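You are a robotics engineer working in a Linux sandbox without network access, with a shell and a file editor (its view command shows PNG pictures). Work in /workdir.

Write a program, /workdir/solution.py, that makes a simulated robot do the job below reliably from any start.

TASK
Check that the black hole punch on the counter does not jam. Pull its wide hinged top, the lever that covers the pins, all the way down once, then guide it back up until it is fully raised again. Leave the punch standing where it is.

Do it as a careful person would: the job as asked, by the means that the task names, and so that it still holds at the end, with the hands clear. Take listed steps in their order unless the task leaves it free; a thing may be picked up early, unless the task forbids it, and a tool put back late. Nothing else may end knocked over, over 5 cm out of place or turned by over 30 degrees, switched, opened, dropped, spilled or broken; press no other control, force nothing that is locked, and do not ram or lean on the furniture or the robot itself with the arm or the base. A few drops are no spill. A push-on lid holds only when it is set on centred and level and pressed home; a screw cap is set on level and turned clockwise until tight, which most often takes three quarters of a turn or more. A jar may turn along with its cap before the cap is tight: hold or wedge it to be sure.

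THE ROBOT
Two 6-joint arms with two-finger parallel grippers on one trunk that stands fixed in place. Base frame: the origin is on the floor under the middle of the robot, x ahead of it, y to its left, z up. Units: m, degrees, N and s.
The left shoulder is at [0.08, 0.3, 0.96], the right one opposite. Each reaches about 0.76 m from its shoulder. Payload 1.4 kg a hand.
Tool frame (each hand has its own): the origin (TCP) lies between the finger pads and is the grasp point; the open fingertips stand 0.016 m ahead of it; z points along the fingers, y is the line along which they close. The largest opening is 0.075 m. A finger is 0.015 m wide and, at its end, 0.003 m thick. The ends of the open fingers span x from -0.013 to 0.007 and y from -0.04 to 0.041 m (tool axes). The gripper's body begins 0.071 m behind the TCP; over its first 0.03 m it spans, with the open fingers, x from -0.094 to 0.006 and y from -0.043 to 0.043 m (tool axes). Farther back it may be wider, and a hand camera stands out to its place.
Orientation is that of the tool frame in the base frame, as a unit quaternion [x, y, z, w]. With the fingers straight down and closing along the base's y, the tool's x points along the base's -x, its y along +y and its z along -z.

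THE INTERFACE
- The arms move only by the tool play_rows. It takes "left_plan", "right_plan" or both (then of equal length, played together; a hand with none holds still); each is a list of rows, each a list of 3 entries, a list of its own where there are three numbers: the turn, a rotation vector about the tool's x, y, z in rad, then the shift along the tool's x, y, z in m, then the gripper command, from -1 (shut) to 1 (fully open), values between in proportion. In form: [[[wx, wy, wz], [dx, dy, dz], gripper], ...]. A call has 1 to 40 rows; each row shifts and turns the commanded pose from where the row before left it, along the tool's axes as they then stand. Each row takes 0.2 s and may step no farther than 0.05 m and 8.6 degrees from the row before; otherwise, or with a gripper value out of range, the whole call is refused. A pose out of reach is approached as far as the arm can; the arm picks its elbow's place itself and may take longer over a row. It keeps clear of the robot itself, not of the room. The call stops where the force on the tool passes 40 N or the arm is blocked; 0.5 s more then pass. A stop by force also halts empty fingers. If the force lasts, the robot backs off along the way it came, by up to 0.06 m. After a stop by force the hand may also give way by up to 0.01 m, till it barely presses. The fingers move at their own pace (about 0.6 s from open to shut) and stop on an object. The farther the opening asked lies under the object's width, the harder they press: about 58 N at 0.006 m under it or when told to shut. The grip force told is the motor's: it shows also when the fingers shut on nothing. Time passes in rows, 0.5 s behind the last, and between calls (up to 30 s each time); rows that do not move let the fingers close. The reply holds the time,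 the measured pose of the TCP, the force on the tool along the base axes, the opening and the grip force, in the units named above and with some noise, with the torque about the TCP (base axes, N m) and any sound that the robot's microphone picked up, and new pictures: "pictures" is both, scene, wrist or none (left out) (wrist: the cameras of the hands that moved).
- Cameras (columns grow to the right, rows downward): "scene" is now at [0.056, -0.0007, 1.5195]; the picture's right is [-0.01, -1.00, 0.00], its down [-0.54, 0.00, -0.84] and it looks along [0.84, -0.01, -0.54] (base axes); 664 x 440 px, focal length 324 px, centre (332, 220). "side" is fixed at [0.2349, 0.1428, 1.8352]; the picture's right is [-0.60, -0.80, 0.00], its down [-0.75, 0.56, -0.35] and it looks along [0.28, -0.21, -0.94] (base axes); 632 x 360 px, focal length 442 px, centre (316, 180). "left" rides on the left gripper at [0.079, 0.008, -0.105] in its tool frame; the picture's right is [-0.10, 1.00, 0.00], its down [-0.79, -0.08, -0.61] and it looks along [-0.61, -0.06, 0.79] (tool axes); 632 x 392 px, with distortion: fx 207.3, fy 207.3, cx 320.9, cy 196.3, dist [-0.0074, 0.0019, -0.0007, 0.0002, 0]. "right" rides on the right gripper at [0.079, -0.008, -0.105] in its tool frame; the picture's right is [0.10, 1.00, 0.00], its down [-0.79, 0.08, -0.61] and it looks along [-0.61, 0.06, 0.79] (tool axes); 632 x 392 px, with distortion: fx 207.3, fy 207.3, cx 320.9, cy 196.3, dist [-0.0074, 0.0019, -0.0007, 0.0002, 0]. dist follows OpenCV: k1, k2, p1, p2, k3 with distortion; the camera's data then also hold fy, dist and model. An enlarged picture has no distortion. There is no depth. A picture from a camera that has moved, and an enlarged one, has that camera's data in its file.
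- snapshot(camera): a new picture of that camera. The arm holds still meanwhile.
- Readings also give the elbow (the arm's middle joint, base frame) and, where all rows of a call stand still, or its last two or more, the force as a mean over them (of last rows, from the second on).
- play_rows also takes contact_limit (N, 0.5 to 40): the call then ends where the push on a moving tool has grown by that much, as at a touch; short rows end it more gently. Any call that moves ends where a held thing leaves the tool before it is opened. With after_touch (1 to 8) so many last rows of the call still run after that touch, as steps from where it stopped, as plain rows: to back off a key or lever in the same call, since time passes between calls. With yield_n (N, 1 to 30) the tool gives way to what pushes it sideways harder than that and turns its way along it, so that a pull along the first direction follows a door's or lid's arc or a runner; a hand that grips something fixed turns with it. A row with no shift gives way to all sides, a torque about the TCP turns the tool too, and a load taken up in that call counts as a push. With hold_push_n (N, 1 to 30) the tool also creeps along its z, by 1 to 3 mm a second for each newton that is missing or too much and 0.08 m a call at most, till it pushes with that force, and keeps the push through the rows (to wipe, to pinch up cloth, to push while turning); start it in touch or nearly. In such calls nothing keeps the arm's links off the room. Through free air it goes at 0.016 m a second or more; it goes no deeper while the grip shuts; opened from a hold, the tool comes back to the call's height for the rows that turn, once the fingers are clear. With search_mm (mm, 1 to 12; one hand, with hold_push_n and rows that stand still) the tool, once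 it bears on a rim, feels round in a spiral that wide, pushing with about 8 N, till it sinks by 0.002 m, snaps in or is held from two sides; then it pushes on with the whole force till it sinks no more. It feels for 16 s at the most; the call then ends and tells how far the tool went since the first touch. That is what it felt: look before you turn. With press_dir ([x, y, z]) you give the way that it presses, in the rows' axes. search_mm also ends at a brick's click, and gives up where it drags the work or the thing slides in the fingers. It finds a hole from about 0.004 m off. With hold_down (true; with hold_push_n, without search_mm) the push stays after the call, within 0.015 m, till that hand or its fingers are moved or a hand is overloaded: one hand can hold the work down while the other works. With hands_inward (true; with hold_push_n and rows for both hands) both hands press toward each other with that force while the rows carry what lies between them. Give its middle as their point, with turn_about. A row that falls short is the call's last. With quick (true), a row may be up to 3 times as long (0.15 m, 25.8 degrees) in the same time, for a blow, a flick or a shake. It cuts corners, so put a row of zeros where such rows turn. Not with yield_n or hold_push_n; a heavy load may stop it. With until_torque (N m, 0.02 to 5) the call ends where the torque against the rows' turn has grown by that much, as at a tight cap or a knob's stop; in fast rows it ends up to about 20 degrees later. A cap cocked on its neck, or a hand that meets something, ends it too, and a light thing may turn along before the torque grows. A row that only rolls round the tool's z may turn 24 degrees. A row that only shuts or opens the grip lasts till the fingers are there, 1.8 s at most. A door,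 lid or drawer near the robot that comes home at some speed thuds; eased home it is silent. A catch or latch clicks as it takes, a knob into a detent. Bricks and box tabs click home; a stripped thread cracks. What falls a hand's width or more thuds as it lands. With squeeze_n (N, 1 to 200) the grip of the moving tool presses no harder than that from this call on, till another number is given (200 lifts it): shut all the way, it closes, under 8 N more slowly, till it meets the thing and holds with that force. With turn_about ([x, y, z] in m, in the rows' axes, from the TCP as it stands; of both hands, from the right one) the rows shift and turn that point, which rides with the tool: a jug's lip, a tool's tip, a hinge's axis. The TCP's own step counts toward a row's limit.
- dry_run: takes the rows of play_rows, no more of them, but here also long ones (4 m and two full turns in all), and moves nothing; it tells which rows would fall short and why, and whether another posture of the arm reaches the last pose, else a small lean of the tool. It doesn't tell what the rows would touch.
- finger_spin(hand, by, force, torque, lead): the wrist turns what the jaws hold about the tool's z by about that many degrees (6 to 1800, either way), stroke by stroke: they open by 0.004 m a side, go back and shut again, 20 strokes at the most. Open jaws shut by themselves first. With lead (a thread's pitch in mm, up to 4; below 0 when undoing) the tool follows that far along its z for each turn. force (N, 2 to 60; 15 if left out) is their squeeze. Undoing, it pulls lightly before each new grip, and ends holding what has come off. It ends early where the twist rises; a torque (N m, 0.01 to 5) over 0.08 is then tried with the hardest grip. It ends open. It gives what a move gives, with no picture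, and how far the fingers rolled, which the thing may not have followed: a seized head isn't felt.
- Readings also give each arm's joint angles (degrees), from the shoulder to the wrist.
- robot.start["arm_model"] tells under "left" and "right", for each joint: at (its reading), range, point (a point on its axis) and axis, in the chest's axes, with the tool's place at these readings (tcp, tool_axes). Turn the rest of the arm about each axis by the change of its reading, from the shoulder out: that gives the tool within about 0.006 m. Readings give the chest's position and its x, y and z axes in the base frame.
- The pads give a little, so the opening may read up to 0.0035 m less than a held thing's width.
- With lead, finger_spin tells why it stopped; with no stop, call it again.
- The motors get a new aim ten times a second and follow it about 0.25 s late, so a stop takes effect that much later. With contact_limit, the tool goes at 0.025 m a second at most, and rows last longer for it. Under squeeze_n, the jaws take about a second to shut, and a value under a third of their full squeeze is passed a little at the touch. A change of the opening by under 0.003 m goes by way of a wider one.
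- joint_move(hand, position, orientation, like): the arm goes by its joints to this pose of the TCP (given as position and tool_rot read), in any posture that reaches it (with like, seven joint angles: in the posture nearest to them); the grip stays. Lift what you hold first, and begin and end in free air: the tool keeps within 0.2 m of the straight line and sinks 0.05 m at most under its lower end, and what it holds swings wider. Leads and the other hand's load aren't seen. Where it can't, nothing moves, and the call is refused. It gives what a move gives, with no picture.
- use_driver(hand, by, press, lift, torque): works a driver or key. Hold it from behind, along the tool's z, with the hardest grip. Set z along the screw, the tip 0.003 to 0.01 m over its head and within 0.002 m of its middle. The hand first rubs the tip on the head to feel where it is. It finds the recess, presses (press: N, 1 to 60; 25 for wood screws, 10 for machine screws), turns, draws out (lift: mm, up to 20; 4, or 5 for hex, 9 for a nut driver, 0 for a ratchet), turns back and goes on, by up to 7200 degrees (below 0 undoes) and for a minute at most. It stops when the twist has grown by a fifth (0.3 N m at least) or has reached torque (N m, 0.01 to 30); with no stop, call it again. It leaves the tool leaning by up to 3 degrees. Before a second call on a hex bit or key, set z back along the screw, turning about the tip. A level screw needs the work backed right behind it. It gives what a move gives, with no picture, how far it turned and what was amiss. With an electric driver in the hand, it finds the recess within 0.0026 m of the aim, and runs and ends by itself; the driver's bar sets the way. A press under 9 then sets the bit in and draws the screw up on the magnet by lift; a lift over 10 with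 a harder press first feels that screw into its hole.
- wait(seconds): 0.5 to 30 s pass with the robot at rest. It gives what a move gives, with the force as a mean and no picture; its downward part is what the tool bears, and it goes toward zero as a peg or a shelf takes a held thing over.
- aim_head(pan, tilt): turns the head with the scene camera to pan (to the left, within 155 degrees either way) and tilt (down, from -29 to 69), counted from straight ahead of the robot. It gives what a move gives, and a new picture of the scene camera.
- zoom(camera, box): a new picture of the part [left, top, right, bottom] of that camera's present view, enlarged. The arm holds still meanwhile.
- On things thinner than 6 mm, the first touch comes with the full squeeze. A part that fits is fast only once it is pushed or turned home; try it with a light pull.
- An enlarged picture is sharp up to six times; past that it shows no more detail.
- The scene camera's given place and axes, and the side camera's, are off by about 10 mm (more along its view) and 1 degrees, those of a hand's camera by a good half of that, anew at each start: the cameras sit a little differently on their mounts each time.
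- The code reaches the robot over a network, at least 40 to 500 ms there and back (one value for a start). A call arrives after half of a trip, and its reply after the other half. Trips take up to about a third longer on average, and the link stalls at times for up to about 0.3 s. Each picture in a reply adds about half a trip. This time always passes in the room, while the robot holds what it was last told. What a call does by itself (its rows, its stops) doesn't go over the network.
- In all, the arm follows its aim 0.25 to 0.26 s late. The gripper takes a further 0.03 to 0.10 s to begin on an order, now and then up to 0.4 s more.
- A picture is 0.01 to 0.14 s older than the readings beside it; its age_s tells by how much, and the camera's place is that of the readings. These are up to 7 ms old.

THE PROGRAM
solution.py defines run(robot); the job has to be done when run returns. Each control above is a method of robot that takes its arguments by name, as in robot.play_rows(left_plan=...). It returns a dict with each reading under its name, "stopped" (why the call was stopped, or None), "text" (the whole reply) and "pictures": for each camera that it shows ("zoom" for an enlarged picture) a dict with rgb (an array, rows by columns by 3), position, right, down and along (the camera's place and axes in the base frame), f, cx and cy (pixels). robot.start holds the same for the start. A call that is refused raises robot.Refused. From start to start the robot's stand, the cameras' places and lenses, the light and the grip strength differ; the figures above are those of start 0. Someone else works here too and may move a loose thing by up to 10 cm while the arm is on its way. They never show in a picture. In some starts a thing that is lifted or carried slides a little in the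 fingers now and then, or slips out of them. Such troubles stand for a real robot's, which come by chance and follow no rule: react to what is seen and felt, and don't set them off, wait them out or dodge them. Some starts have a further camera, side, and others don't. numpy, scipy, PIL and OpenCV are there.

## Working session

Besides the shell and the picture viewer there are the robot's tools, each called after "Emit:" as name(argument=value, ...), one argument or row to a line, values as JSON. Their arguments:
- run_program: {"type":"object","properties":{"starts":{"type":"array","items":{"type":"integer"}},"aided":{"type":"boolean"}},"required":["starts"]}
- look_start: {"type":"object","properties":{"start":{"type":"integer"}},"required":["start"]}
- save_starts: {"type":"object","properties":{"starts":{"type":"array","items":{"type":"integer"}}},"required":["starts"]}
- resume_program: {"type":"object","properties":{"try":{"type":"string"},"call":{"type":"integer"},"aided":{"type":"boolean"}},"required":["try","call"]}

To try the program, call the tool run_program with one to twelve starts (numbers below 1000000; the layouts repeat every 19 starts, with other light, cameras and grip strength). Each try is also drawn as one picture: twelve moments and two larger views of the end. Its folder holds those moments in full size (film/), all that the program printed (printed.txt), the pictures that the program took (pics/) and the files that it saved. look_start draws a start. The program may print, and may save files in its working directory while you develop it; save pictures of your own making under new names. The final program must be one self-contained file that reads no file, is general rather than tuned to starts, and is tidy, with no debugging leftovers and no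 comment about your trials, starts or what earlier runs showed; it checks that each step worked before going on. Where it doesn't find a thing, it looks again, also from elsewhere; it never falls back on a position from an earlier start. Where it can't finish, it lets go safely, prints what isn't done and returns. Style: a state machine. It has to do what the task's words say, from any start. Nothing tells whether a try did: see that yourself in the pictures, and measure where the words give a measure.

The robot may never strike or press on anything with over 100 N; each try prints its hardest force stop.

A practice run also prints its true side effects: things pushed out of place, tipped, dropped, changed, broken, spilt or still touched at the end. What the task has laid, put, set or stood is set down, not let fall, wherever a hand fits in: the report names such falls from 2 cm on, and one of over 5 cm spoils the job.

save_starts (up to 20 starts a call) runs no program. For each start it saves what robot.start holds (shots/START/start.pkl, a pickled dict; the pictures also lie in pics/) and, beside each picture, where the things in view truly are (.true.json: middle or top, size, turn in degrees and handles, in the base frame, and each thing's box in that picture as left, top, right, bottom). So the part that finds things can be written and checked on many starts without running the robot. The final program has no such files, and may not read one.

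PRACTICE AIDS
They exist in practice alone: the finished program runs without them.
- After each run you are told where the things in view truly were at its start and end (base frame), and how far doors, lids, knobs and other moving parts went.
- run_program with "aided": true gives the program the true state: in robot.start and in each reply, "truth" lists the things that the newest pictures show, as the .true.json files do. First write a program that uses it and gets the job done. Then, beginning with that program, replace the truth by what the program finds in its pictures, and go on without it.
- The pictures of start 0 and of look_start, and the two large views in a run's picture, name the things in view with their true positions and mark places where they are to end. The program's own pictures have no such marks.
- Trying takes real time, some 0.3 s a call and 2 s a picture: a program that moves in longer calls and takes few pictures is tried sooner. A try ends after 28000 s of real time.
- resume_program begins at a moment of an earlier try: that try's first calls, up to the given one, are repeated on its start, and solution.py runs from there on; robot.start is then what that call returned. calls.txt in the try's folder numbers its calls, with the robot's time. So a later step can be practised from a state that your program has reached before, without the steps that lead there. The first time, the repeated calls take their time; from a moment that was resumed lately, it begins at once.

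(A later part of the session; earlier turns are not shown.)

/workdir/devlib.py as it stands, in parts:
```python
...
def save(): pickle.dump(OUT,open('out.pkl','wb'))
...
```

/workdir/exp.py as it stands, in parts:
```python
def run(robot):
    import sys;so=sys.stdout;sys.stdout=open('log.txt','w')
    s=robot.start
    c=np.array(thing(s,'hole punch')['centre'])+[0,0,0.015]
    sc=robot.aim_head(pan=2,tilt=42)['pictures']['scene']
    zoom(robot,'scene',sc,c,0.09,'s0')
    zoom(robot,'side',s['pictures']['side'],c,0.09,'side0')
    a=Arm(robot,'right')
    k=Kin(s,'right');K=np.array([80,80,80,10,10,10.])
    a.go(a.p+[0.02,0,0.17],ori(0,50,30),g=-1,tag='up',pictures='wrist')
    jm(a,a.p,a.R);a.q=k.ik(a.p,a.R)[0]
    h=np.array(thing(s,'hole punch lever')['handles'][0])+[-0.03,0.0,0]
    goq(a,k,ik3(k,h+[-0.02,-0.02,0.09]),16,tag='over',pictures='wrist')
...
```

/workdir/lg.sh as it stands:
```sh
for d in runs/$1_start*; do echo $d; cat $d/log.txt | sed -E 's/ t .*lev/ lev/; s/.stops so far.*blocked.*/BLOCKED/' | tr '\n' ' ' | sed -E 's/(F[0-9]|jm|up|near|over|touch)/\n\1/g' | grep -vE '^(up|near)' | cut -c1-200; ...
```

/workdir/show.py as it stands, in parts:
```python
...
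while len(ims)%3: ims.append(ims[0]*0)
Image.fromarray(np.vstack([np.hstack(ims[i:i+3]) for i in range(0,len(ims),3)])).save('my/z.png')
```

```bash
cd /workdir; bash lg.sh 012
```

```text
runs/012_start1

jm lev -0.0 [0.72, 0.03, 0.929] None [] 
over lev -0.0 [0.72, 0.03, 0.929] [-11.09, -4.53, -4.8] [] 
touch lev 0.0 [0.72, 0.03, 0.929] [0.44, -0.26, 3.02] [] 
touch lev 0.7 [0.72, 0.03, 0.929] [-4.24, -2.08, 0.72] [] 
touch lev 0.5 [0.72, 0.03, 0.929] [-2.34, -0.98, 1.23] [] [0.     0.     0.0229] 
F2 lev 0.3 [0.72, 0.03, 0.929] [-2.35, -1.38, 1.04] []     Fv [ 0.  0. -2.] dq [ 0.1  1.1  0.   0.2  3.   0.2 -0.4] tip [ 1.  -1.2  0.2] 
F5 lev 5.1 [0.72, 0.03, 0.929] [-0.2, -0.36, 4.35] []     Fv [ 0.8  0.4 -5. ] dq [ 0.1  2.9  0.  -0.   7.   0.7 -0.9] tip [ 1.3 -2.1 -8.3] 
F7 lev 5.5 [0.72, 0.03, 0.929] [-8.67, -3.44, 3.94] []     Fv [ 3.2  1.4 -7. ] dq [-0.1  3.7  0.   1.3  6.8  1.  -1. ] tip [  3.4  -3.6 -10.1] 
F9 lev 8.7 [0.72, 0.03, 0.929] [-8.21, -3.21, 5.52] []     Fv [ 5.6  2.1 -9. ] dq [-0.2  3.9  0.   2.3  7.9  1.7 -1.2] tip [  8.5  -5.4 -14.9] 
F10 lev 10.2 [0.72, 0.03, 0.929] [-1.28, -0.33, 8.37] []     Fv [  6.7   2.6 -10. ] dq [-0.1  4.   0.   3.   8.5  1.8 -1.3] tip [ 11.6  -5.6 -17.2] 
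F11 lev 11.2 [0.72, 0.03, 0.929] [-7.17, -2.55, 7.02] []     Fv [  7.8   3.  -11. ] dq [-0.2  4.4  0.   2.8  9.7  1.8 -1.4] tip [ 14.5  -6.2 -19.6] 
F12 lev 0.3 [0.721, 0.031, 0.929] [0.99, 0.64, 9.53] [BLOCKED     Fv [  8.8   3.6 -12. ] dq [-0.1  5.7  0.   2.3 14.4  2.8 -1.9] tip [21.8 -1.5  1.3] 

runs/012_start2

jm lev -0.0 [0.67, -0.02, 0.929] None [] 
over lev -0.0 [0.67, -0.02, 0.929] [-6.72, -2.83, -3.19] [] 
touch lev -0.0 [0.67, -0.02, 0.929] [-7.73, -3.0, -2.71] [] 
touch lev -0.0 [0.67, -0.02, 0.929] [-1.93, -0.93, 0.57] [] 
touch lev -0.0 [0.67, -0.02, 0.929] [-4.46, -1.41, 1.24] [] [ 0.      0.     -0.0055] 
F2 lev -0.0 [0.67, -0.02, 0.929] [-2.87, -0.92, 2.28] []     Fv [ 0.  0. -2.] dq [ 0.1  1.   0.   1.3 -0.3  0.  -0. ] tip [-4.5 -4.  -0.1] 
F5 lev 4.9 [0.67, -0.02, 0.929] [-5.42, -1.98, 3.96] []     Fv [ 0.  0. -5.] dq [ 0.1  2.5  0.   1.8  2.5  0.2 -0.3] tip [-4.2 -7.  -7.3] 
F7 lev 10.1 [0.67, -0.02, 0.929] [1.73, 0.21, 9.12] []     Fv [ 0.7  0.1 -7. ] dq [ 0.2  3.6  0.   1.5  3.6  0.8 -0.6] tip [ -4.7  -9.9 -14.8] 
F9 lev 13.1 [0.67, -0.02, 0.929] [0.4, -0.54, 11.6] []     Fv [ 1.9  0.7 -9. ] dq [ 0.2  4.4  0.   2.   3.7  1.3 -0.5] tip [ -4.6 -11.2 -19.3] 
F10 lev 13.5 [0.67, -0.02, 0.929] [-5.81, -2.33, 10.13] []     Fv [  2.5   1.  -10. ] dq [ 0.1  4.4  0.   3.5  2.9  1.7 -0.5] tip [ -3.9 -10.7 -19.9] 
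F11 lev 14.4 [0.67, -0.02, 0.929] [-6.38, -2.26, 11.79] []     Fv [  3.2   0.9 -11. ] dq [ 0.   5.   0.   3.4  3.3  2.2 -0.6] tip [ -3.2 -11.7 -21.6] 
F12 lev 15.2 [0.671, -0.02, 0.929] [-5.03, -2.69, 13.26] ['heard: thud']     Fv [  3.7   1.3 -12. ] dq [ 0.   5.1  0.   4.6  2.7  2.5 -0.7] tip [ -3.1 -11.2 -23. ] 
F13 lev 16.0 [0.671, -0.02, 0.929] [-5.1, -2.05, 14.17] []     Fv [  4.4   1.4 -13. ] dq [ 0.1  5.5  0.   4.5  3.   3.  -0.6] tip [ -2.5 -11.8 -23.9] 
F14 lev 16.0 [0.671, -0.02, 0.929] [-5.09, -2.46, 14.91] []     Fv [  5.    1.7 -14. ] dq [ 0.1  5.8  0.   4.5  3.5  3.2 -0.6] tip [ -1.7 -11.3 -24.2] 
F15 lev 16.0 [0.671, -0.019, 0.929] [-6.03, -2.55, 15.8] []     Fv [  5.7   1.8 -15. ] dq [ 0.   6.6  0.   3.9  4.1  3.6 -0.7] tip [ -1.  -11.3 -24.5] 
F12 lev 14.8 [0.671, -0.019, 0.929] [-6.45, -3.0, 11.81] []     Fv [  3.7   1.3 -12. ] dq [ 0.   5.   0.   4.3  3.6  2.8 -0.8] tip [ -0.6  -9.7 -22.3] 
F9 lev 13.1 [0.671, -0.019, 0.929] [0.83, -0.56, 10.35] []     Fv [ 1.9  0.7 -9. ] dq [ 0.3  3.6  0.   3.1  4.2  2.  -0.6] tip [ -0.5  -8.7 -19.4] 
F6 lev 6.7 [0.671, -0.019, 0.929] [-1.46, -1.23, 5.83] []     Fv [ 0.  0. -6.] dq [ 0.2  1.8  0.   3.6  3.5  1.1 -0.5] tip [ -0.   -5.5 -10.2] 
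F3 lev 2.0 [0.671, -0.019, 0.929] [2.61, 0.08, 4.16] []     Fv [ 0.  0. -3.] dq [ 0.2  0.7  0.   2.3  1.6  0.6 -0.2] tip [ 0.8 -2.6 -3.3] 
F0 lev -0.0 [0.671, -0.019, 0.929] [-2.87, -0.87, -1.12] []     Fv [0. 0. 0.] dq [ 0.2 -0.9  0.   1.6 -0.7  0.4  0.2] tip [ 1.9 -0.5  0.5] 

runs/012_start3

jm lev -0.0 [0.67, 0.03, 0.929] None [] 
over lev -0.0 [0.67, 0.03, 0.929] [-6.61, -3.06, -3.47] [] 
touch lev -0.0 [0.67, 0.03, 0.929] [-4.14, -2.18, -0.56] [] 
touch lev -0.0 [0.67, 0.03, 0.929] [-3.3, -1.86, 0.72] [] 
touch lev -0.0 [0.67, 0.03, 0.929] [-5.29, -2.96, 0.64] [] [0.     0.     0.0018] 
F2 lev -0.0 [0.67, 0.03, 0.929] [-4.45, -2.2, 1.62] []     Fv [ 0.  0. -2.] dq [ 0.1  1.8  0.  -0.3  1.   0.3 -0.1] tip [-4.2 -3.7  0.1] 
F5 lev 5.4 [0.67, 0.03, 0.929] [-4.09, -1.92, 4.34] []     Fv [ 0.  0. -5.] dq [ 0.1  3.6  0.  -0.4  4.6  0.2 -0.5] tip [-4.5 -6.9 -8.4] 
F7 lev 7.7 [0.67, 0.03, 0.929] [-7.95, -3.59, 5.39] []     Fv [ 1.3  0.5 -7. ] dq [-0.   4.2  0.   0.9  4.2  0.7 -0.7] tip [ -4.1  -8.8 -12.2] 
F9 lev 11.6 [0.67, 0.031, 0.929] [-0.48, -0.52, 11.04] []     Fv [ 2.8  1.1 -9. ] dq [ 0.1  5.1  0.   1.2  4.6  1.5 -0.6] tip [ -2.5 -11.1 -18.1] 
F10 lev 12.7 [0.67, 0.031, 0.929] [-4.46, -1.71, 10.9] []     Fv [  3.6   1.2 -10. ] dq [ 0.   5.1  0.   2.   4.7  2.  -0.6] tip [ -0.4 -11.1 -19.8] 
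F11 lev 13.9 [0.671, 0.031, 0.929] [-0.9, -0.85, 13.22] []     Fv [  4.3   1.5 -11. ] dq [-0.   5.9  0.   1.3  5.6  2.3 -0.7] tip [  0.4 -11.2 -21.7] 
F12 lev 14.6 [0.671, 0.031, 0.929] [-2.04, -1.46, 13.79] []     Fv [  4.9   2.  -12. ] dq [-0.1  6.4  0.   1.6  5.7  2.6 -0.9] tip [  0.  -10.1 -22.9] 
F13 lev 15.2 [0.671, 0.031, 0.929] [-7.95, -3.73, 12.56] ['heard: thud']     Fv [  5.7   2.2 -13. ] dq [ 0.   6.6  0.   2.2  5.5  3.  -0.9] tip [  1.  -11.6 -23.8] 
F14 lev 16.0 [0.671, 0.031, 0.929] [-7.68, -3.53, 13.73] []     Fv [  6.5   2.4 -14. ] dq [-0.1  6.9  0.   2.3  5.6  3.5 -0.9] tip [  1.  -11.8 -25.1] 
F15 lev 16.0 [0.671, 0.031, 0.929] [-5.74, -2.77, 15.73] []     Fv [  7.1   3.1 -15. ] dq [-0.   7.2  0.   2.9  5.4  3.4 -0.9] tip [  1.1 -10.2 -25.3] 
F12 lev 14.7 [0.671, 0.031, 0.929] [-2.22, -1.82, 13.53] []     Fv [  4.9   2.  -12. ] dq [-0.   5.7  0.   2.7  5.3  2.8 -1. ] tip [  1.5  -9.9 -22.9] 
F9 lev 12.3 [0.672, 0.031, 0.929] [2.16, 0.95, 10.58] []     Fv [ 2.8  1.1 -9. ] dq [ 0.2  4.6  0.   1.1  6.   2.2 -0.9] tip [  1.1  -8.1 -18.7] 
F6 lev 6.9 [0.672, 0.031, 0.929] [-4.43, -2.21, 4.33] []     Fv [ 0.5  0.3 -6. ] dq [ 0.2  2.6  0.   2.   4.9  1.1 -0.9] tip [  0.7  -4.9 -10.8] 
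F3 lev 2.2 [0.672, 0.031, 0.929] [-1.78, -0.44, 1.2] []     Fv [ 0.  0. -3.] dq [-0.1  1.6  0.  -0.3  4.4  0.9 -0.5] tip [ 0.5  1.8 -3.9] 
F0 lev -0.0 [0.672, 0.031, 0.929] [-3.26, -1.73, -1.04] []     Fv [0. 0. 0.] dq [-0.1  0.5  0.  -1.   1.   0.2 -0.1] tip [-0.6  1.7  0.2] 
```

```bash
cd /workdir; python3 - <<'EOF'
import pickle,numpy as np,cv2
from PIL import Image
ims=[]
for s,tag in ((1,'near'),(1,'F2'),(3,'F2'),(3,'F15'),(3,'s1'),(3,'side1')):
    o=pickle.load(open(f'runs/012_start{s}/out.pkl','rb'))
    a=[list(r['pictures'].values())[0]['rgb'] for t,r in o if t==tag and r.get('pictures')][0]
    im=np.zeros((440,664,3),np.uint8); im[:a.shape[0],:a.shape[1]]=(255*(a/255.)**0.7)
    cv2.putText(im,f'{s}:{tag}',(5,20),0,0.7,(255,255,0),2); ims.append(im)
Image.fromarray(np.vstack([np.hstack(ims[i:i+3]) for i in range(0,len(ims),3)])).save('my/z.png')
EOF
```

```text
(no output)
```

View /workdir/my/z.png

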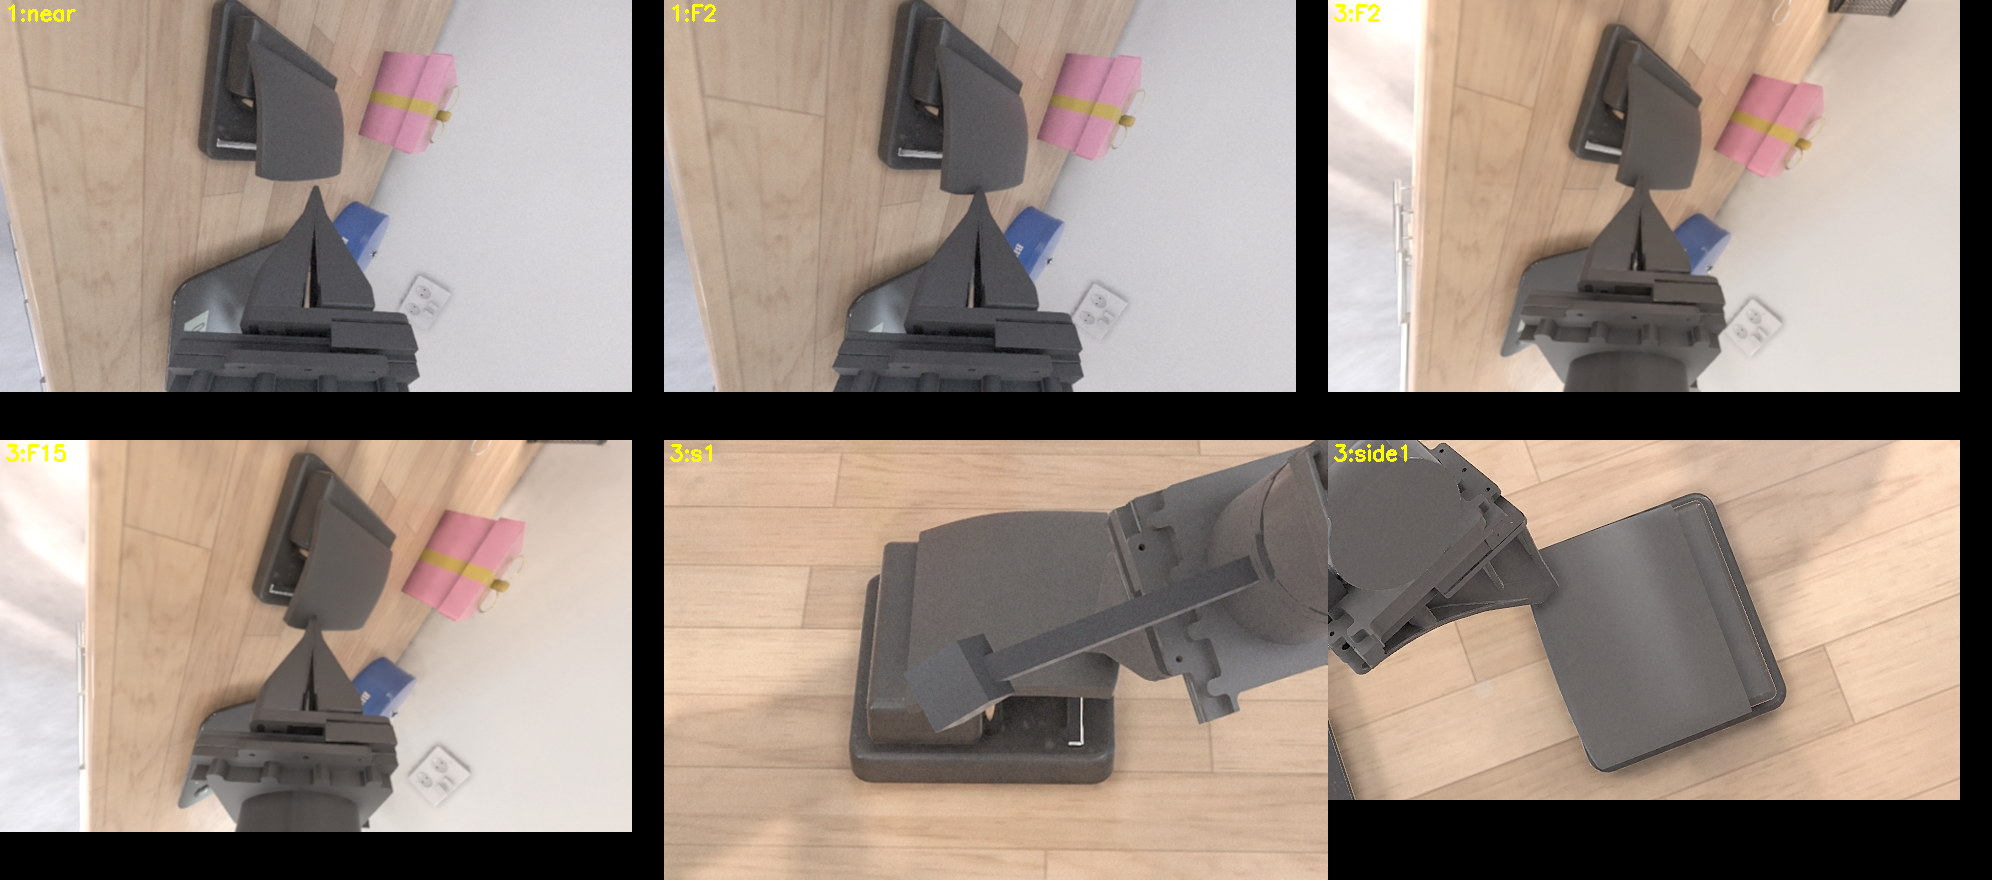

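```bash
cd /workdir && ls && cat kin.py devlib.py exp.py && cat lg.sh show.py && ls runs
```

```text
devlib.py
exp.py
exp_press.py
kin.py
lg.sh
my
pics
post.py
runs
shots
show.py
solution.py
start0
import numpy as np, pickle
from scipy.spatial.transform import Rotation as Rot
from scipy.optimize import least_squares
class Kin:
    def __init__(s,start,hand):
        m=start['arm_model'][hand]
        s.at=np.radians(m['at']); s.ax=np.array(m['axis']); s.pt=np.array(m['point'])+start['chest position']
        s.tcp=np.array(m['tcp'])+start['chest position']; s.R=np.array(m['tool_axes']).T
        s.rng=np.radians(m['range']); s.idx=[i for i in range(7) if np.linalg.norm(s.ax[i])>.5]
    def fk(s,q,pts=False):
        R=np.eye(3);t=np.zeros(3);P=[]
        for i in s.idx:
            P.append(R@s.pt[i]+t)
            Ri=Rot.from_rotvec(s.ax[i]*(q[i]-s.at[i])).as_matrix()
            t=t+R@(s.pt[i]-Ri@s.pt[i]); R=R@Ri
        if pts: return P
        return R@s.tcp+t,R@s.R
    def ik(s,p,R,q0=None):
        q=np.array(s.at if q0 is None else q0,float)
        def f(x):
            q[s.idx]=x; a,B=s.fk(q)
            return np.r_[a-p,0.2*Rot.from_matrix(B@R.T).as_rotvec()]
        r=least_squares(f,q[s.idx].copy(),bounds=(s.rng[s.idx,0],s.rng[s.idx,1]))
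        q[s.idx]=r.x
        return q,np.linalg.norm(r.fun)
def ori(az,pitch,roll=0):
    az,pitch,roll=np.radians([az,pitch,roll])
    z=np.array([np.cos(az)*np.cos(pitch),np.sin(az)*np.cos(pitch),-np.sin(pitch)])
    y=np.array([-np.sin(az),np.cos(az),0]); x=np.cross(y,z)
    return np.c_[x,y,z]@Rot.from_rotvec([0,0,roll]).as_matrix()
if __name__=='__main__':
    d=pickle.load(open('shots/0/start.pkl','rb'))
    k=Kin(d,'right')
    for r in (0.56,0.6,0.64,0.66,0.68,0.70,0.72,0.74,0.76,0.78,0.8):
      for roll in (0,90):
        ok=[]
        for pitch in range(-10,91,2):
            R=ori(25,pitch,roll)
            tip=np.array([0.06+r*np.cos(np.radians(25)),-0.3+r*np.sin(np.radians(25)),0.985])
            q,e=k.ik(tip-0.016*R[:,2],R)
            if e<1e-3: ok.append((pitch,np.degrees(q).round()))
        print(r,roll,ok[0][0] if ok else None,ok[-1] if ok else None)
import pickle, numpy as np
from scipy.spatial.transform import Rotation as Rot, Slerp
np.set_printoptions(precision=4,suppress=True,linewidth=200)
def proj(p, X):
    d=np.array(X)-p['position']
    z=d@p['along']
    return p['cx']+p['f']*(d@p['right'])/z, p['cy']+p['f']*(d@p['down'])/z, z
def ori(az,pitch,roll=0):
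    az,pitch,roll=np.radians([az,pitch,roll])
    z=np.array([np.cos(az)*np.cos(pitch),np.sin(az)*np.cos(pitch),-np.sin(pitch)])
    y=np.array([-np.sin(az),np.cos(az),0]); x=np.cross(y,z)
    return np.c_[x,y,z]@Rot.from_rotvec([0,0,roll]).as_matrix()
OUT=[]
def thing(r,n):
    l=[o for o in r.get('truth',[]) if o['name']==n]
    return l[0] if l else {}
class Arm:
    def __init__(s,robot,h):
        s.r=robot;s.h=h;s.last=robot.start;s.p,s.R=s.meas();s.g=1 if robot.start[h+'_width']>0.04 else -1
    def meas(s): return np.array(s.last[s.h+'_position']),Rot.from_quat(s.last[s.h+'_tool_rot']).as_matrix()
    def go(s,p,R=None,g=None,step=0.04,hold=0,tag='',**kw):
        p=np.array(p,float);R=s.R if R is None else R
        if g is not None:s.g=g
        w=Rot.from_matrix(s.R.T@R).as_rotvec()
        n=int(max(1,np.ceil(np.linalg.norm(p-s.p)/step-1e-6),np.ceil(np.degrees(np.linalg.norm(w))/8)))
        rows=[];Rc=s.R
        for i in range(n):
            rows.append([list(w/n),list(Rc.T@(p-s.p)/n),s.g]);Rc=Rc@Rot.from_rotvec(w/n).as_matrix()
        rows+=[[[0,0,0],[0,0,0],s.g]]*hold
        s.last=s.r.play_rows(**{s.h+'_plan':rows},**kw);s.p,s.R=p,R
        s.log(tag);return s.last
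    def log(s,tag=''):
        r=s.last;a,B=s.meas();OUT.append((tag,r))
        print(tag,'t',r['time'],'cmd',s.p,'err',(1000*(a-s.p)).round(1),'rot',np.degrees(Rot.from_matrix(B@s.R.T).as_rotvec()).round(1),'F',r[s.h+'_ft_force'],'lev',thing(r,'hole punch lever').get('now'),thing(r,'hole punch').get('centre'),r.get(s.h+'_mean force'),[l for l in r['text'].split('\n') if not l.startswith(('left_','right_','chest','head','time',s.h+' joints allow'))])
def zoom(robot,cam,p,c,half=0.09,tag='zoom'):
    u,v,z=proj(p,c);h=p['f']*half/z
    r=robot.zoom(camera=cam,box=[int(u-h),int(v-h),int(u+h),int(v+h)]);OUT.append((tag,r));return r
def save(): pickle.dump(OUT,open('out.pkl','wb'))
def jm(a,p,R,tag='jm'):
    a.last=a.r.joint_move(hand=a.h,position=list(map(float,p)),orientation=list(map(float,Rot.from_matrix(R).as_quat())));a.p,a.R=np.array(p),R;a.log(tag)
def vrows(a,dzs): return [[[0,0,0],list(a.R.T@[0,0,dz]),a.g] for dz in dzs]
def play(a,rows,tag,**kw):
    a.last=a.r.play_rows(**{a.h+'_plan':rows},**kw);a.log(tag);return a.last
def path(a,poses):
    rows=[]
    for p,R in poses:
        rows.append([list(Rot.from_matrix(a.R.T@R).as_rotvec()),list(a.R.T@(p-a.p)),a.g]);a.p,a.R=p,R
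    return rows
def chain(k,q):
    R=np.eye(3);t=np.zeros(3);P=[];A=[]
    for i in k.idx:
        P.append(R@k.pt[i]+t);A.append(R@k.ax[i])
        Ri=Rot.from_rotvec(k.ax[i]*(q[i]-k.at[i])).as_matrix()
        t=t+R@(k.pt[i]-Ri@k.pt[i]); R=R@Ri
    return np.array(P),np.array(A)
G=np.mgrid[-15:15.1:.1,-15:15.1:.1].reshape(2,-1).T;G=G[np.argsort(np.linalg.norm(G,axis=1))]
def force(k,q,tip,Fz,lim=1.55):
    P,A=chain(k,q);J=np.cross(A,tip-P)
    Fs=np.c_[G,-Fz*np.ones(len(G))]
    ok=(np.abs(Fs@J[3:].T)<=lim).all(1)
    return (Fs[ok.argmax()] if ok.any() else np.array([99,0,-Fz])),J
def ik3(k,tip,e=40,j6=90,j7=90):
    q=np.radians([20,55,0,e,35,j6,j7])
    def f(x):
        q[[0,1,4]]=x;p,R=k.fk(q);return p+0.014*R[:,2]-tip
    r=least_squares(f,q[[0,1,4]].copy());q[[0,1,4]]=r.x
    assert np.linalg.norm(r.fun)<1e-4
    return q
def goq(a,k,q,n,hold=2,tag='',**kw):
    s=0.5-0.5*np.cos(np.pi*np.arange(1,n+1)/n)
    rows=path(a,[k.fk(a.q+(q-a.q)*t) for t in list(s)+[1]*hold]);a.q=q
    return play(a,rows,tag,**kw)
def run(robot):
    import sys;so=sys.stdout;sys.stdout=open('log.txt','w')
    s=robot.start
    c=np.array(thing(s,'hole punch')['centre'])+[0,0,0.015]
    sc=robot.aim_head(pan=2,tilt=42)['pictures']['scene']
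    zoom(robot,'scene',sc,c,0.09,'s0')
    zoom(robot,'side',s['pictures']['side'],c,0.09,'side0')
    a=Arm(robot,'right')
    k=Kin(s,'right');K=np.array([80,80,80,10,10,10.])
    a.go(a.p+[0.02,0,0.17],ori(0,50,30),g=-1,tag='up',pictures='wrist')
    jm(a,a.p,a.R);a.q=k.ik(a.p,a.R)[0]
    h=np.array(thing(s,'hole punch lever')['handles'][0])+[-0.03,0.0,0]
    goq(a,k,ik3(k,h+[-0.02,-0.02,0.09]),16,tag='over',pictures='wrist')
    h=np.array(thing(a.last,'hole punch lever')['handles'][0])+[-0.03,0.0,0]
    goq(a,k,ik3(k,h+[0,0,0.04]),8,tag='near',pictures='wrist')
    def cmd(F,tip):
        q=ik3(k,tip)
        Fv,J=force(k,q,tip,F,0.9)
        qc=q.copy();qc[k.idx]+=J@Fv/K
        return qc,Fv,tip
    h0=h.copy();h=h+[0,0,0.02]
    for i in range(3):
        goq(a,k,cmd(2,h)[0],6,tag='touch');p,B=a.meas();h[2]=(p+0.014*B[:,2])[2]
    print(h-h0)
    for F in (2,5,7,9,10,11,12,13,14,15,12,9,6,3,0):
        f=np.clip((F-2)/10,0,1)
        qc,Fv,tip=cmd(F,h+[0,-0.007*f,-0.026*f])
        r=goq(a,k,qc,5,tag=f'F{F}',pictures='wrist' if F in (2,15) else 'none')
        p,B=a.meas()
        print('    Fv',Fv,'dq',(np.degrees(qc)-r['right_joint angles']).round(1),'tip',(1000*(p+0.014*B[:,2]-h)).round(1))
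        if F==15:
            zoom(robot,'scene',sc,c,0.09,'s1');zoom(robot,'side',s['pictures']['side'],c,0.09,'side1')
        if r['stopped']: a.p,a.R=a.meas();a.q=np.radians(r['right_joint angles']);break
    goq(a,k,ik3(k,h0+[0,0,0.07]),8,tag='up')
    save();sys.stdout.close();sys.stdout=so
for d in runs/$1_start*; do echo $d; cat $d/log.txt | sed -E 's/ t .*lev/ lev/; s/.stops so far.*blocked.*/BLOCKED/' | tr '\n' ' ' | sed -E 's/(F[0-9]|jm|up|near|over|touch)/\n\1/g' | grep -vE '^(up|near)' | cut -c1-200; echo; done
import sys,pickle,numpy as np,cv2
from PIL import Image
o=pickle.load(open(f'runs/{sys.argv[1]}/out.pkl','rb'))
sel=sys.argv[2:]
ims=[]
for tag,r in o:
    for c,p in r.get('pictures',{}).items():
        if not sel or tag in sel or c in sel or f'{tag}:{c}' in sel:
            im=np.zeros((440,664,3),np.uint8); a=p['rgb']; im[:a.shape[0],:a.shape[1]]=(255*(a/255.)**0.75)
            cv2.putText(im,f'{tag}:{c}',(5,20),0,0.7,(255,255,0),2); ims.append(im)
while len(ims)%3: ims.append(ims[0]*0)
Image.fromarray(np.vstack([np.hstack(ims[i:i+3]) for i in range(0,len(ims),3)])).save('my/z.png')
003_start0
003_start19
004_start0
005_start0
006_start0
007_start0
007_start19
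007_start38
007_start57
008_start0
009_start1
009_start2
009_start3
010_start1
010_start2
010_start3
011_start1
012_start1
012_start2
012_start3
```

```bash
cd /workdir && bash lg.sh 012 | cut -c1-220 | head -120
```

```text
runs/012_start1

jm lev -0.0 [0.72, 0.03, 0.929] None [] 
over lev -0.0 [0.72, 0.03, 0.929] [-11.09, -4.53, -4.8] [] 
touch lev 0.0 [0.72, 0.03, 0.929] [0.44, -0.26, 3.02] [] 
touch lev 0.7 [0.72, 0.03, 0.929] [-4.24, -2.08, 0.72] [] 
touch lev 0.5 [0.72, 0.03, 0.929] [-2.34, -0.98, 1.23] [] [0.     0.     0.0229] 
F2 lev 0.3 [0.72, 0.03, 0.929] [-2.35, -1.38, 1.04] []     Fv [ 0.  0. -2.] dq [ 0.1  1.1  0.   0.2  3.   0.2 -0.4] tip [ 1.  -1.2  0.2] 
F5 lev 5.1 [0.72, 0.03, 0.929] [-0.2, -0.36, 4.35] []     Fv [ 0.8  0.4 -5. ] dq [ 0.1  2.9  0.  -0.   7.   0.7 -0.9] tip [ 1.3 -2.1 -8.3] 
F7 lev 5.5 [0.72, 0.03, 0.929] [-8.67, -3.44, 3.94] []     Fv [ 3.2  1.4 -7. ] dq [-0.1  3.7  0.   1.3  6.8  1.  -1. ] tip [  3.4  -3.6 -10.1] 
F9 lev 8.7 [0.72, 0.03, 0.929] [-8.21, -3.21, 5.52] []     Fv [ 5.6  2.1 -9. ] dq [-0.2  3.9  0.   2.3  7.9  1.7 -1.2] tip [  8.5  -5.4 -14.9] 
F10 lev 10.2 [0.72, 0.03, 0.929] [-1.28, -0.33, 8.37] []     Fv [  6.7   2.6 -10. ] dq [-0.1  4.   0.   3.   8.5  1.8 -1.3] tip [ 11.6  -5.6 -17.2] 
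F11 lev 11.2 [0.72, 0.03, 0.929] [-7.17, -2.55, 7.02] []     Fv [  7.8   3.  -11. ] dq [-0.2  4.4  0.   2.8  9.7  1.8 -1.4] tip [ 14.5  -6.2 -19.6] 
F12 lev 0.3 [0.721, 0.031, 0.929] [0.99, 0.64, 9.53] [BLOCKED     Fv [  8.8   3.6 -12. ] dq [-0.1  5.7  0.   2.3 14.4  2.8 -1.9] tip [21.8 -1.5  1.3] 

runs/012_start2

jm lev -0.0 [0.67, -0.02, 0.929] None [] 
over lev -0.0 [0.67, -0.02, 0.929] [-6.72, -2.83, -3.19] [] 
touch lev -0.0 [0.67, -0.02, 0.929] [-7.73, -3.0, -2.71] [] 
touch lev -0.0 [0.67, -0.02, 0.929] [-1.93, -0.93, 0.57] [] 
touch lev -0.0 [0.67, -0.02, 0.929] [-4.46, -1.41, 1.24] [] [ 0.      0.     -0.0055] 
F2 lev -0.0 [0.67, -0.02, 0.929] [-2.87, -0.92, 2.28] []     Fv [ 0.  0. -2.] dq [ 0.1  1.   0.   1.3 -0.3  0.  -0. ] tip [-4.5 -4.  -0.1] 
F5 lev 4.9 [0.67, -0.02, 0.929] [-5.42, -1.98, 3.96] []     Fv [ 0.  0. -5.] dq [ 0.1  2.5  0.   1.8  2.5  0.2 -0.3] tip [-4.2 -7.  -7.3] 
F7 lev 10.1 [0.67, -0.02, 0.929] [1.73, 0.21, 9.12] []     Fv [ 0.7  0.1 -7. ] dq [ 0.2  3.6  0.   1.5  3.6  0.8 -0.6] tip [ -4.7  -9.9 -14.8] 
F9 lev 13.1 [0.67, -0.02, 0.929] [0.4, -0.54, 11.6] []     Fv [ 1.9  0.7 -9. ] dq [ 0.2  4.4  0.   2.   3.7  1.3 -0.5] tip [ -4.6 -11.2 -19.3] 
F10 lev 13.5 [0.67, -0.02, 0.929] [-5.81, -2.33, 10.13] []     Fv [  2.5   1.  -10. ] dq [ 0.1  4.4  0.   3.5  2.9  1.7 -0.5] tip [ -3.9 -10.7 -19.9] 
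F11 lev 14.4 [0.67, -0.02, 0.929] [-6.38, -2.26, 11.79] []     Fv [  3.2   0.9 -11. ] dq [ 0.   5.   0.   3.4  3.3  2.2 -0.6] tip [ -3.2 -11.7 -21.6] 
F12 lev 15.2 [0.671, -0.02, 0.929] [-5.03, -2.69, 13.26] ['heard: thud']     Fv [  3.7   1.3 -12. ] dq [ 0.   5.1  0.   4.6  2.7  2.5 -0.7] tip [ -3.1 -11.2 -23. ] 
F13 lev 16.0 [0.671, -0.02, 0.929] [-5.1, -2.05, 14.17] []     Fv [  4.4   1.4 -13. ] dq [ 0.1  5.5  0.   4.5  3.   3.  -0.6] tip [ -2.5 -11.8 -23.9] 
F14 lev 16.0 [0.671, -0.02, 0.929] [-5.09, -2.46, 14.91] []     Fv [  5.    1.7 -14. ] dq [ 0.1  5.8  0.   4.5  3.5  3.2 -0.6] tip [ -1.7 -11.3 -24.2] 
F15 lev 16.0 [0.671, -0.019, 0.929] [-6.03, -2.55, 15.8] []     Fv [  5.7   1.8 -15. ] dq [ 0.   6.6  0.   3.9  4.1  3.6 -0.7] tip [ -1.  -11.3 -24.5] 
F12 lev 14.8 [0.671, -0.019, 0.929] [-6.45, -3.0, 11.81] []     Fv [  3.7   1.3 -12. ] dq [ 0.   5.   0.   4.3  3.6  2.8 -0.8] tip [ -0.6  -9.7 -22.3] 
F9 lev 13.1 [0.671, -0.019, 0.929] [0.83, -0.56, 10.35] []     Fv [ 1.9  0.7 -9. ] dq [ 0.3  3.6  0.   3.1  4.2  2.  -0.6] tip [ -0.5  -8.7 -19.4] 
F6 lev 6.7 [0.671, -0.019, 0.929] [-1.46, -1.23, 5.83] []     Fv [ 0.  0. -6.] dq [ 0.2  1.8  0.   3.6  3.5  1.1 -0.5] tip [ -0.   -5.5 -10.2] 
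F3 lev 2.0 [0.671, -0.019, 0.929] [2.61, 0.08, 4.16] []     Fv [ 0.  0. -3.] dq [ 0.2  0.7  0.   2.3  1.6  0.6 -0.2] tip [ 0.8 -2.6 -3.3] 
F0 lev -0.0 [0.671, -0.019, 0.929] [-2.87, -0.87, -1.12] []     Fv [0. 0. 0.] dq [ 0.2 -0.9  0.   1.6 -0.7  0.4  0.2] tip [ 1.9 -0.5  0.5] 

runs/012_start3

jm lev -0.0 [0.67, 0.03, 0.929] None [] 
over lev -0.0 [0.67, 0.03, 0.929] [-6.61, -3.06, -3.47] [] 
touch lev -0.0 [0.67, 0.03, 0.929] [-4.14, -2.18, -0.56] [] 
touch lev -0.0 [0.67, 0.03, 0.929] [-3.3, -1.86, 0.72] [] 
touch lev -0.0 [0.67, 0.03, 0.929] [-5.29, -2.96, 0.64] [] [0.     0.     0.0018] 
F2 lev -0.0 [0.67, 0.03, 0.929] [-4.45, -2.2, 1.62] []     Fv [ 0.  0. -2.] dq [ 0.1  1.8  0.  -0.3  1.   0.3 -0.1] tip [-4.2 -3.7  0.1] 
F5 lev 5.4 [0.67, 0.03, 0.929] [-4.09, -1.92, 4.34] []     Fv [ 0.  0. -5.] dq [ 0.1  3.6  0.  -0.4  4.6  0.2 -0.5] tip [-4.5 -6.9 -8.4] 
F7 lev 7.7 [0.67, 0.03, 0.929] [-7.95, -3.59, 5.39] []     Fv [ 1.3  0.5 -7. ] dq [-0.   4.2  0.   0.9  4.2  0.7 -0.7] tip [ -4.1  -8.8 -12.2] 
F9 lev 11.6 [0.67, 0.031, 0.929] [-0.48, -0.52, 11.04] []     Fv [ 2.8  1.1 -9. ] dq [ 0.1  5.1  0.   1.2  4.6  1.5 -0.6] tip [ -2.5 -11.1 -18.1] 
F10 lev 12.7 [0.67, 0.031, 0.929] [-4.46, -1.71, 10.9] []     Fv [  3.6   1.2 -10. ] dq [ 0.   5.1  0.   2.   4.7  2.  -0.6] tip [ -0.4 -11.1 -19.8] 
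F11 lev 13.9 [0.671, 0.031, 0.929] [-0.9, -0.85, 13.22] []     Fv [  4.3   1.5 -11. ] dq [-0.   5.9  0.   1.3  5.6  2.3 -0.7] tip [  0.4 -11.2 -21.7] 
F12 lev 14.6 [0.671, 0.031, 0.929] [-2.04, -1.46, 13.79] []     Fv [  4.9   2.  -12. ] dq [-0.1  6.4  0.   1.6  5.7  2.6 -0.9] tip [  0.  -10.1 -22.9] 
F13 lev 15.2 [0.671, 0.031, 0.929] [-7.95, -3.73, 12.56] ['heard: thud']     Fv [  5.7   2.2 -13. ] dq [ 0.   6.6  0.   2.2  5.5  3.  -0.9] tip [  1.  -11.6 -23.8] 
F14 lev 16.0 [0.671, 0.031, 0.929] [-7.68, -3.53, 13.73] []     Fv [  6.5   2.4 -14. ] dq [-0.1  6.9  0.   2.3  5.6  3.5 -0.9] tip [  1.  -11.8 -25.1] 
F15 lev 16.0 [0.671, 0.031, 0.929] [-5.74, -2.77, 15.73] []     Fv [  7.1   3.1 -15. ] dq [-0.   7.2  0.   2.9  5.4  3.4 -0.9] tip [  1.1 -10.2 -25.3] 
F12 lev 14.7 [0.671, 0.031, 0.929] [-2.22, -1.82, 13.53] []     Fv [  4.9   2.  -12. ] dq [-0.   5.7  0.   2.7  5.3  2.8 -1. ] tip [  1.5  -9.9 -22.9] 
F9 lev 12.3 [0.672, 0.031, 0.929] [2.16, 0.95, 10.58] []     Fv [ 2.8  1.1 -9. ] dq [ 0.2  4.6  0.   1.1  6.   2.2 -0.9] tip [  1.1  -8.1 -18.7] 
F6 lev 6.9 [0.672, 0.031, 0.929] [-4.43, -2.21, 4.33] []     Fv [ 0.5  0.3 -6. ] dq [ 0.2  2.6  0.   2.   4.9  1.1 -0.9] tip [  0.7  -4.9 -10.8] 
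F3 lev 2.2 [0.672, 0.031, 0.929] [-1.78, -0.44, 1.2] []     Fv [ 0.  0. -3.] dq [-0.1  1.6  0.  -0.3  4.4  0.9 -0.5] tip [ 0.5  1.8 -3.9] 
F0 lev -0.0 [0.672, 0.031, 0.929] [-3.26, -1.73, -1.04] []     Fv [0. 0. 0.] dq [-0.1  0.5  0.  -1.   1.   0.2 -0.1] tip [-0.6  1.7  0.2] 
```

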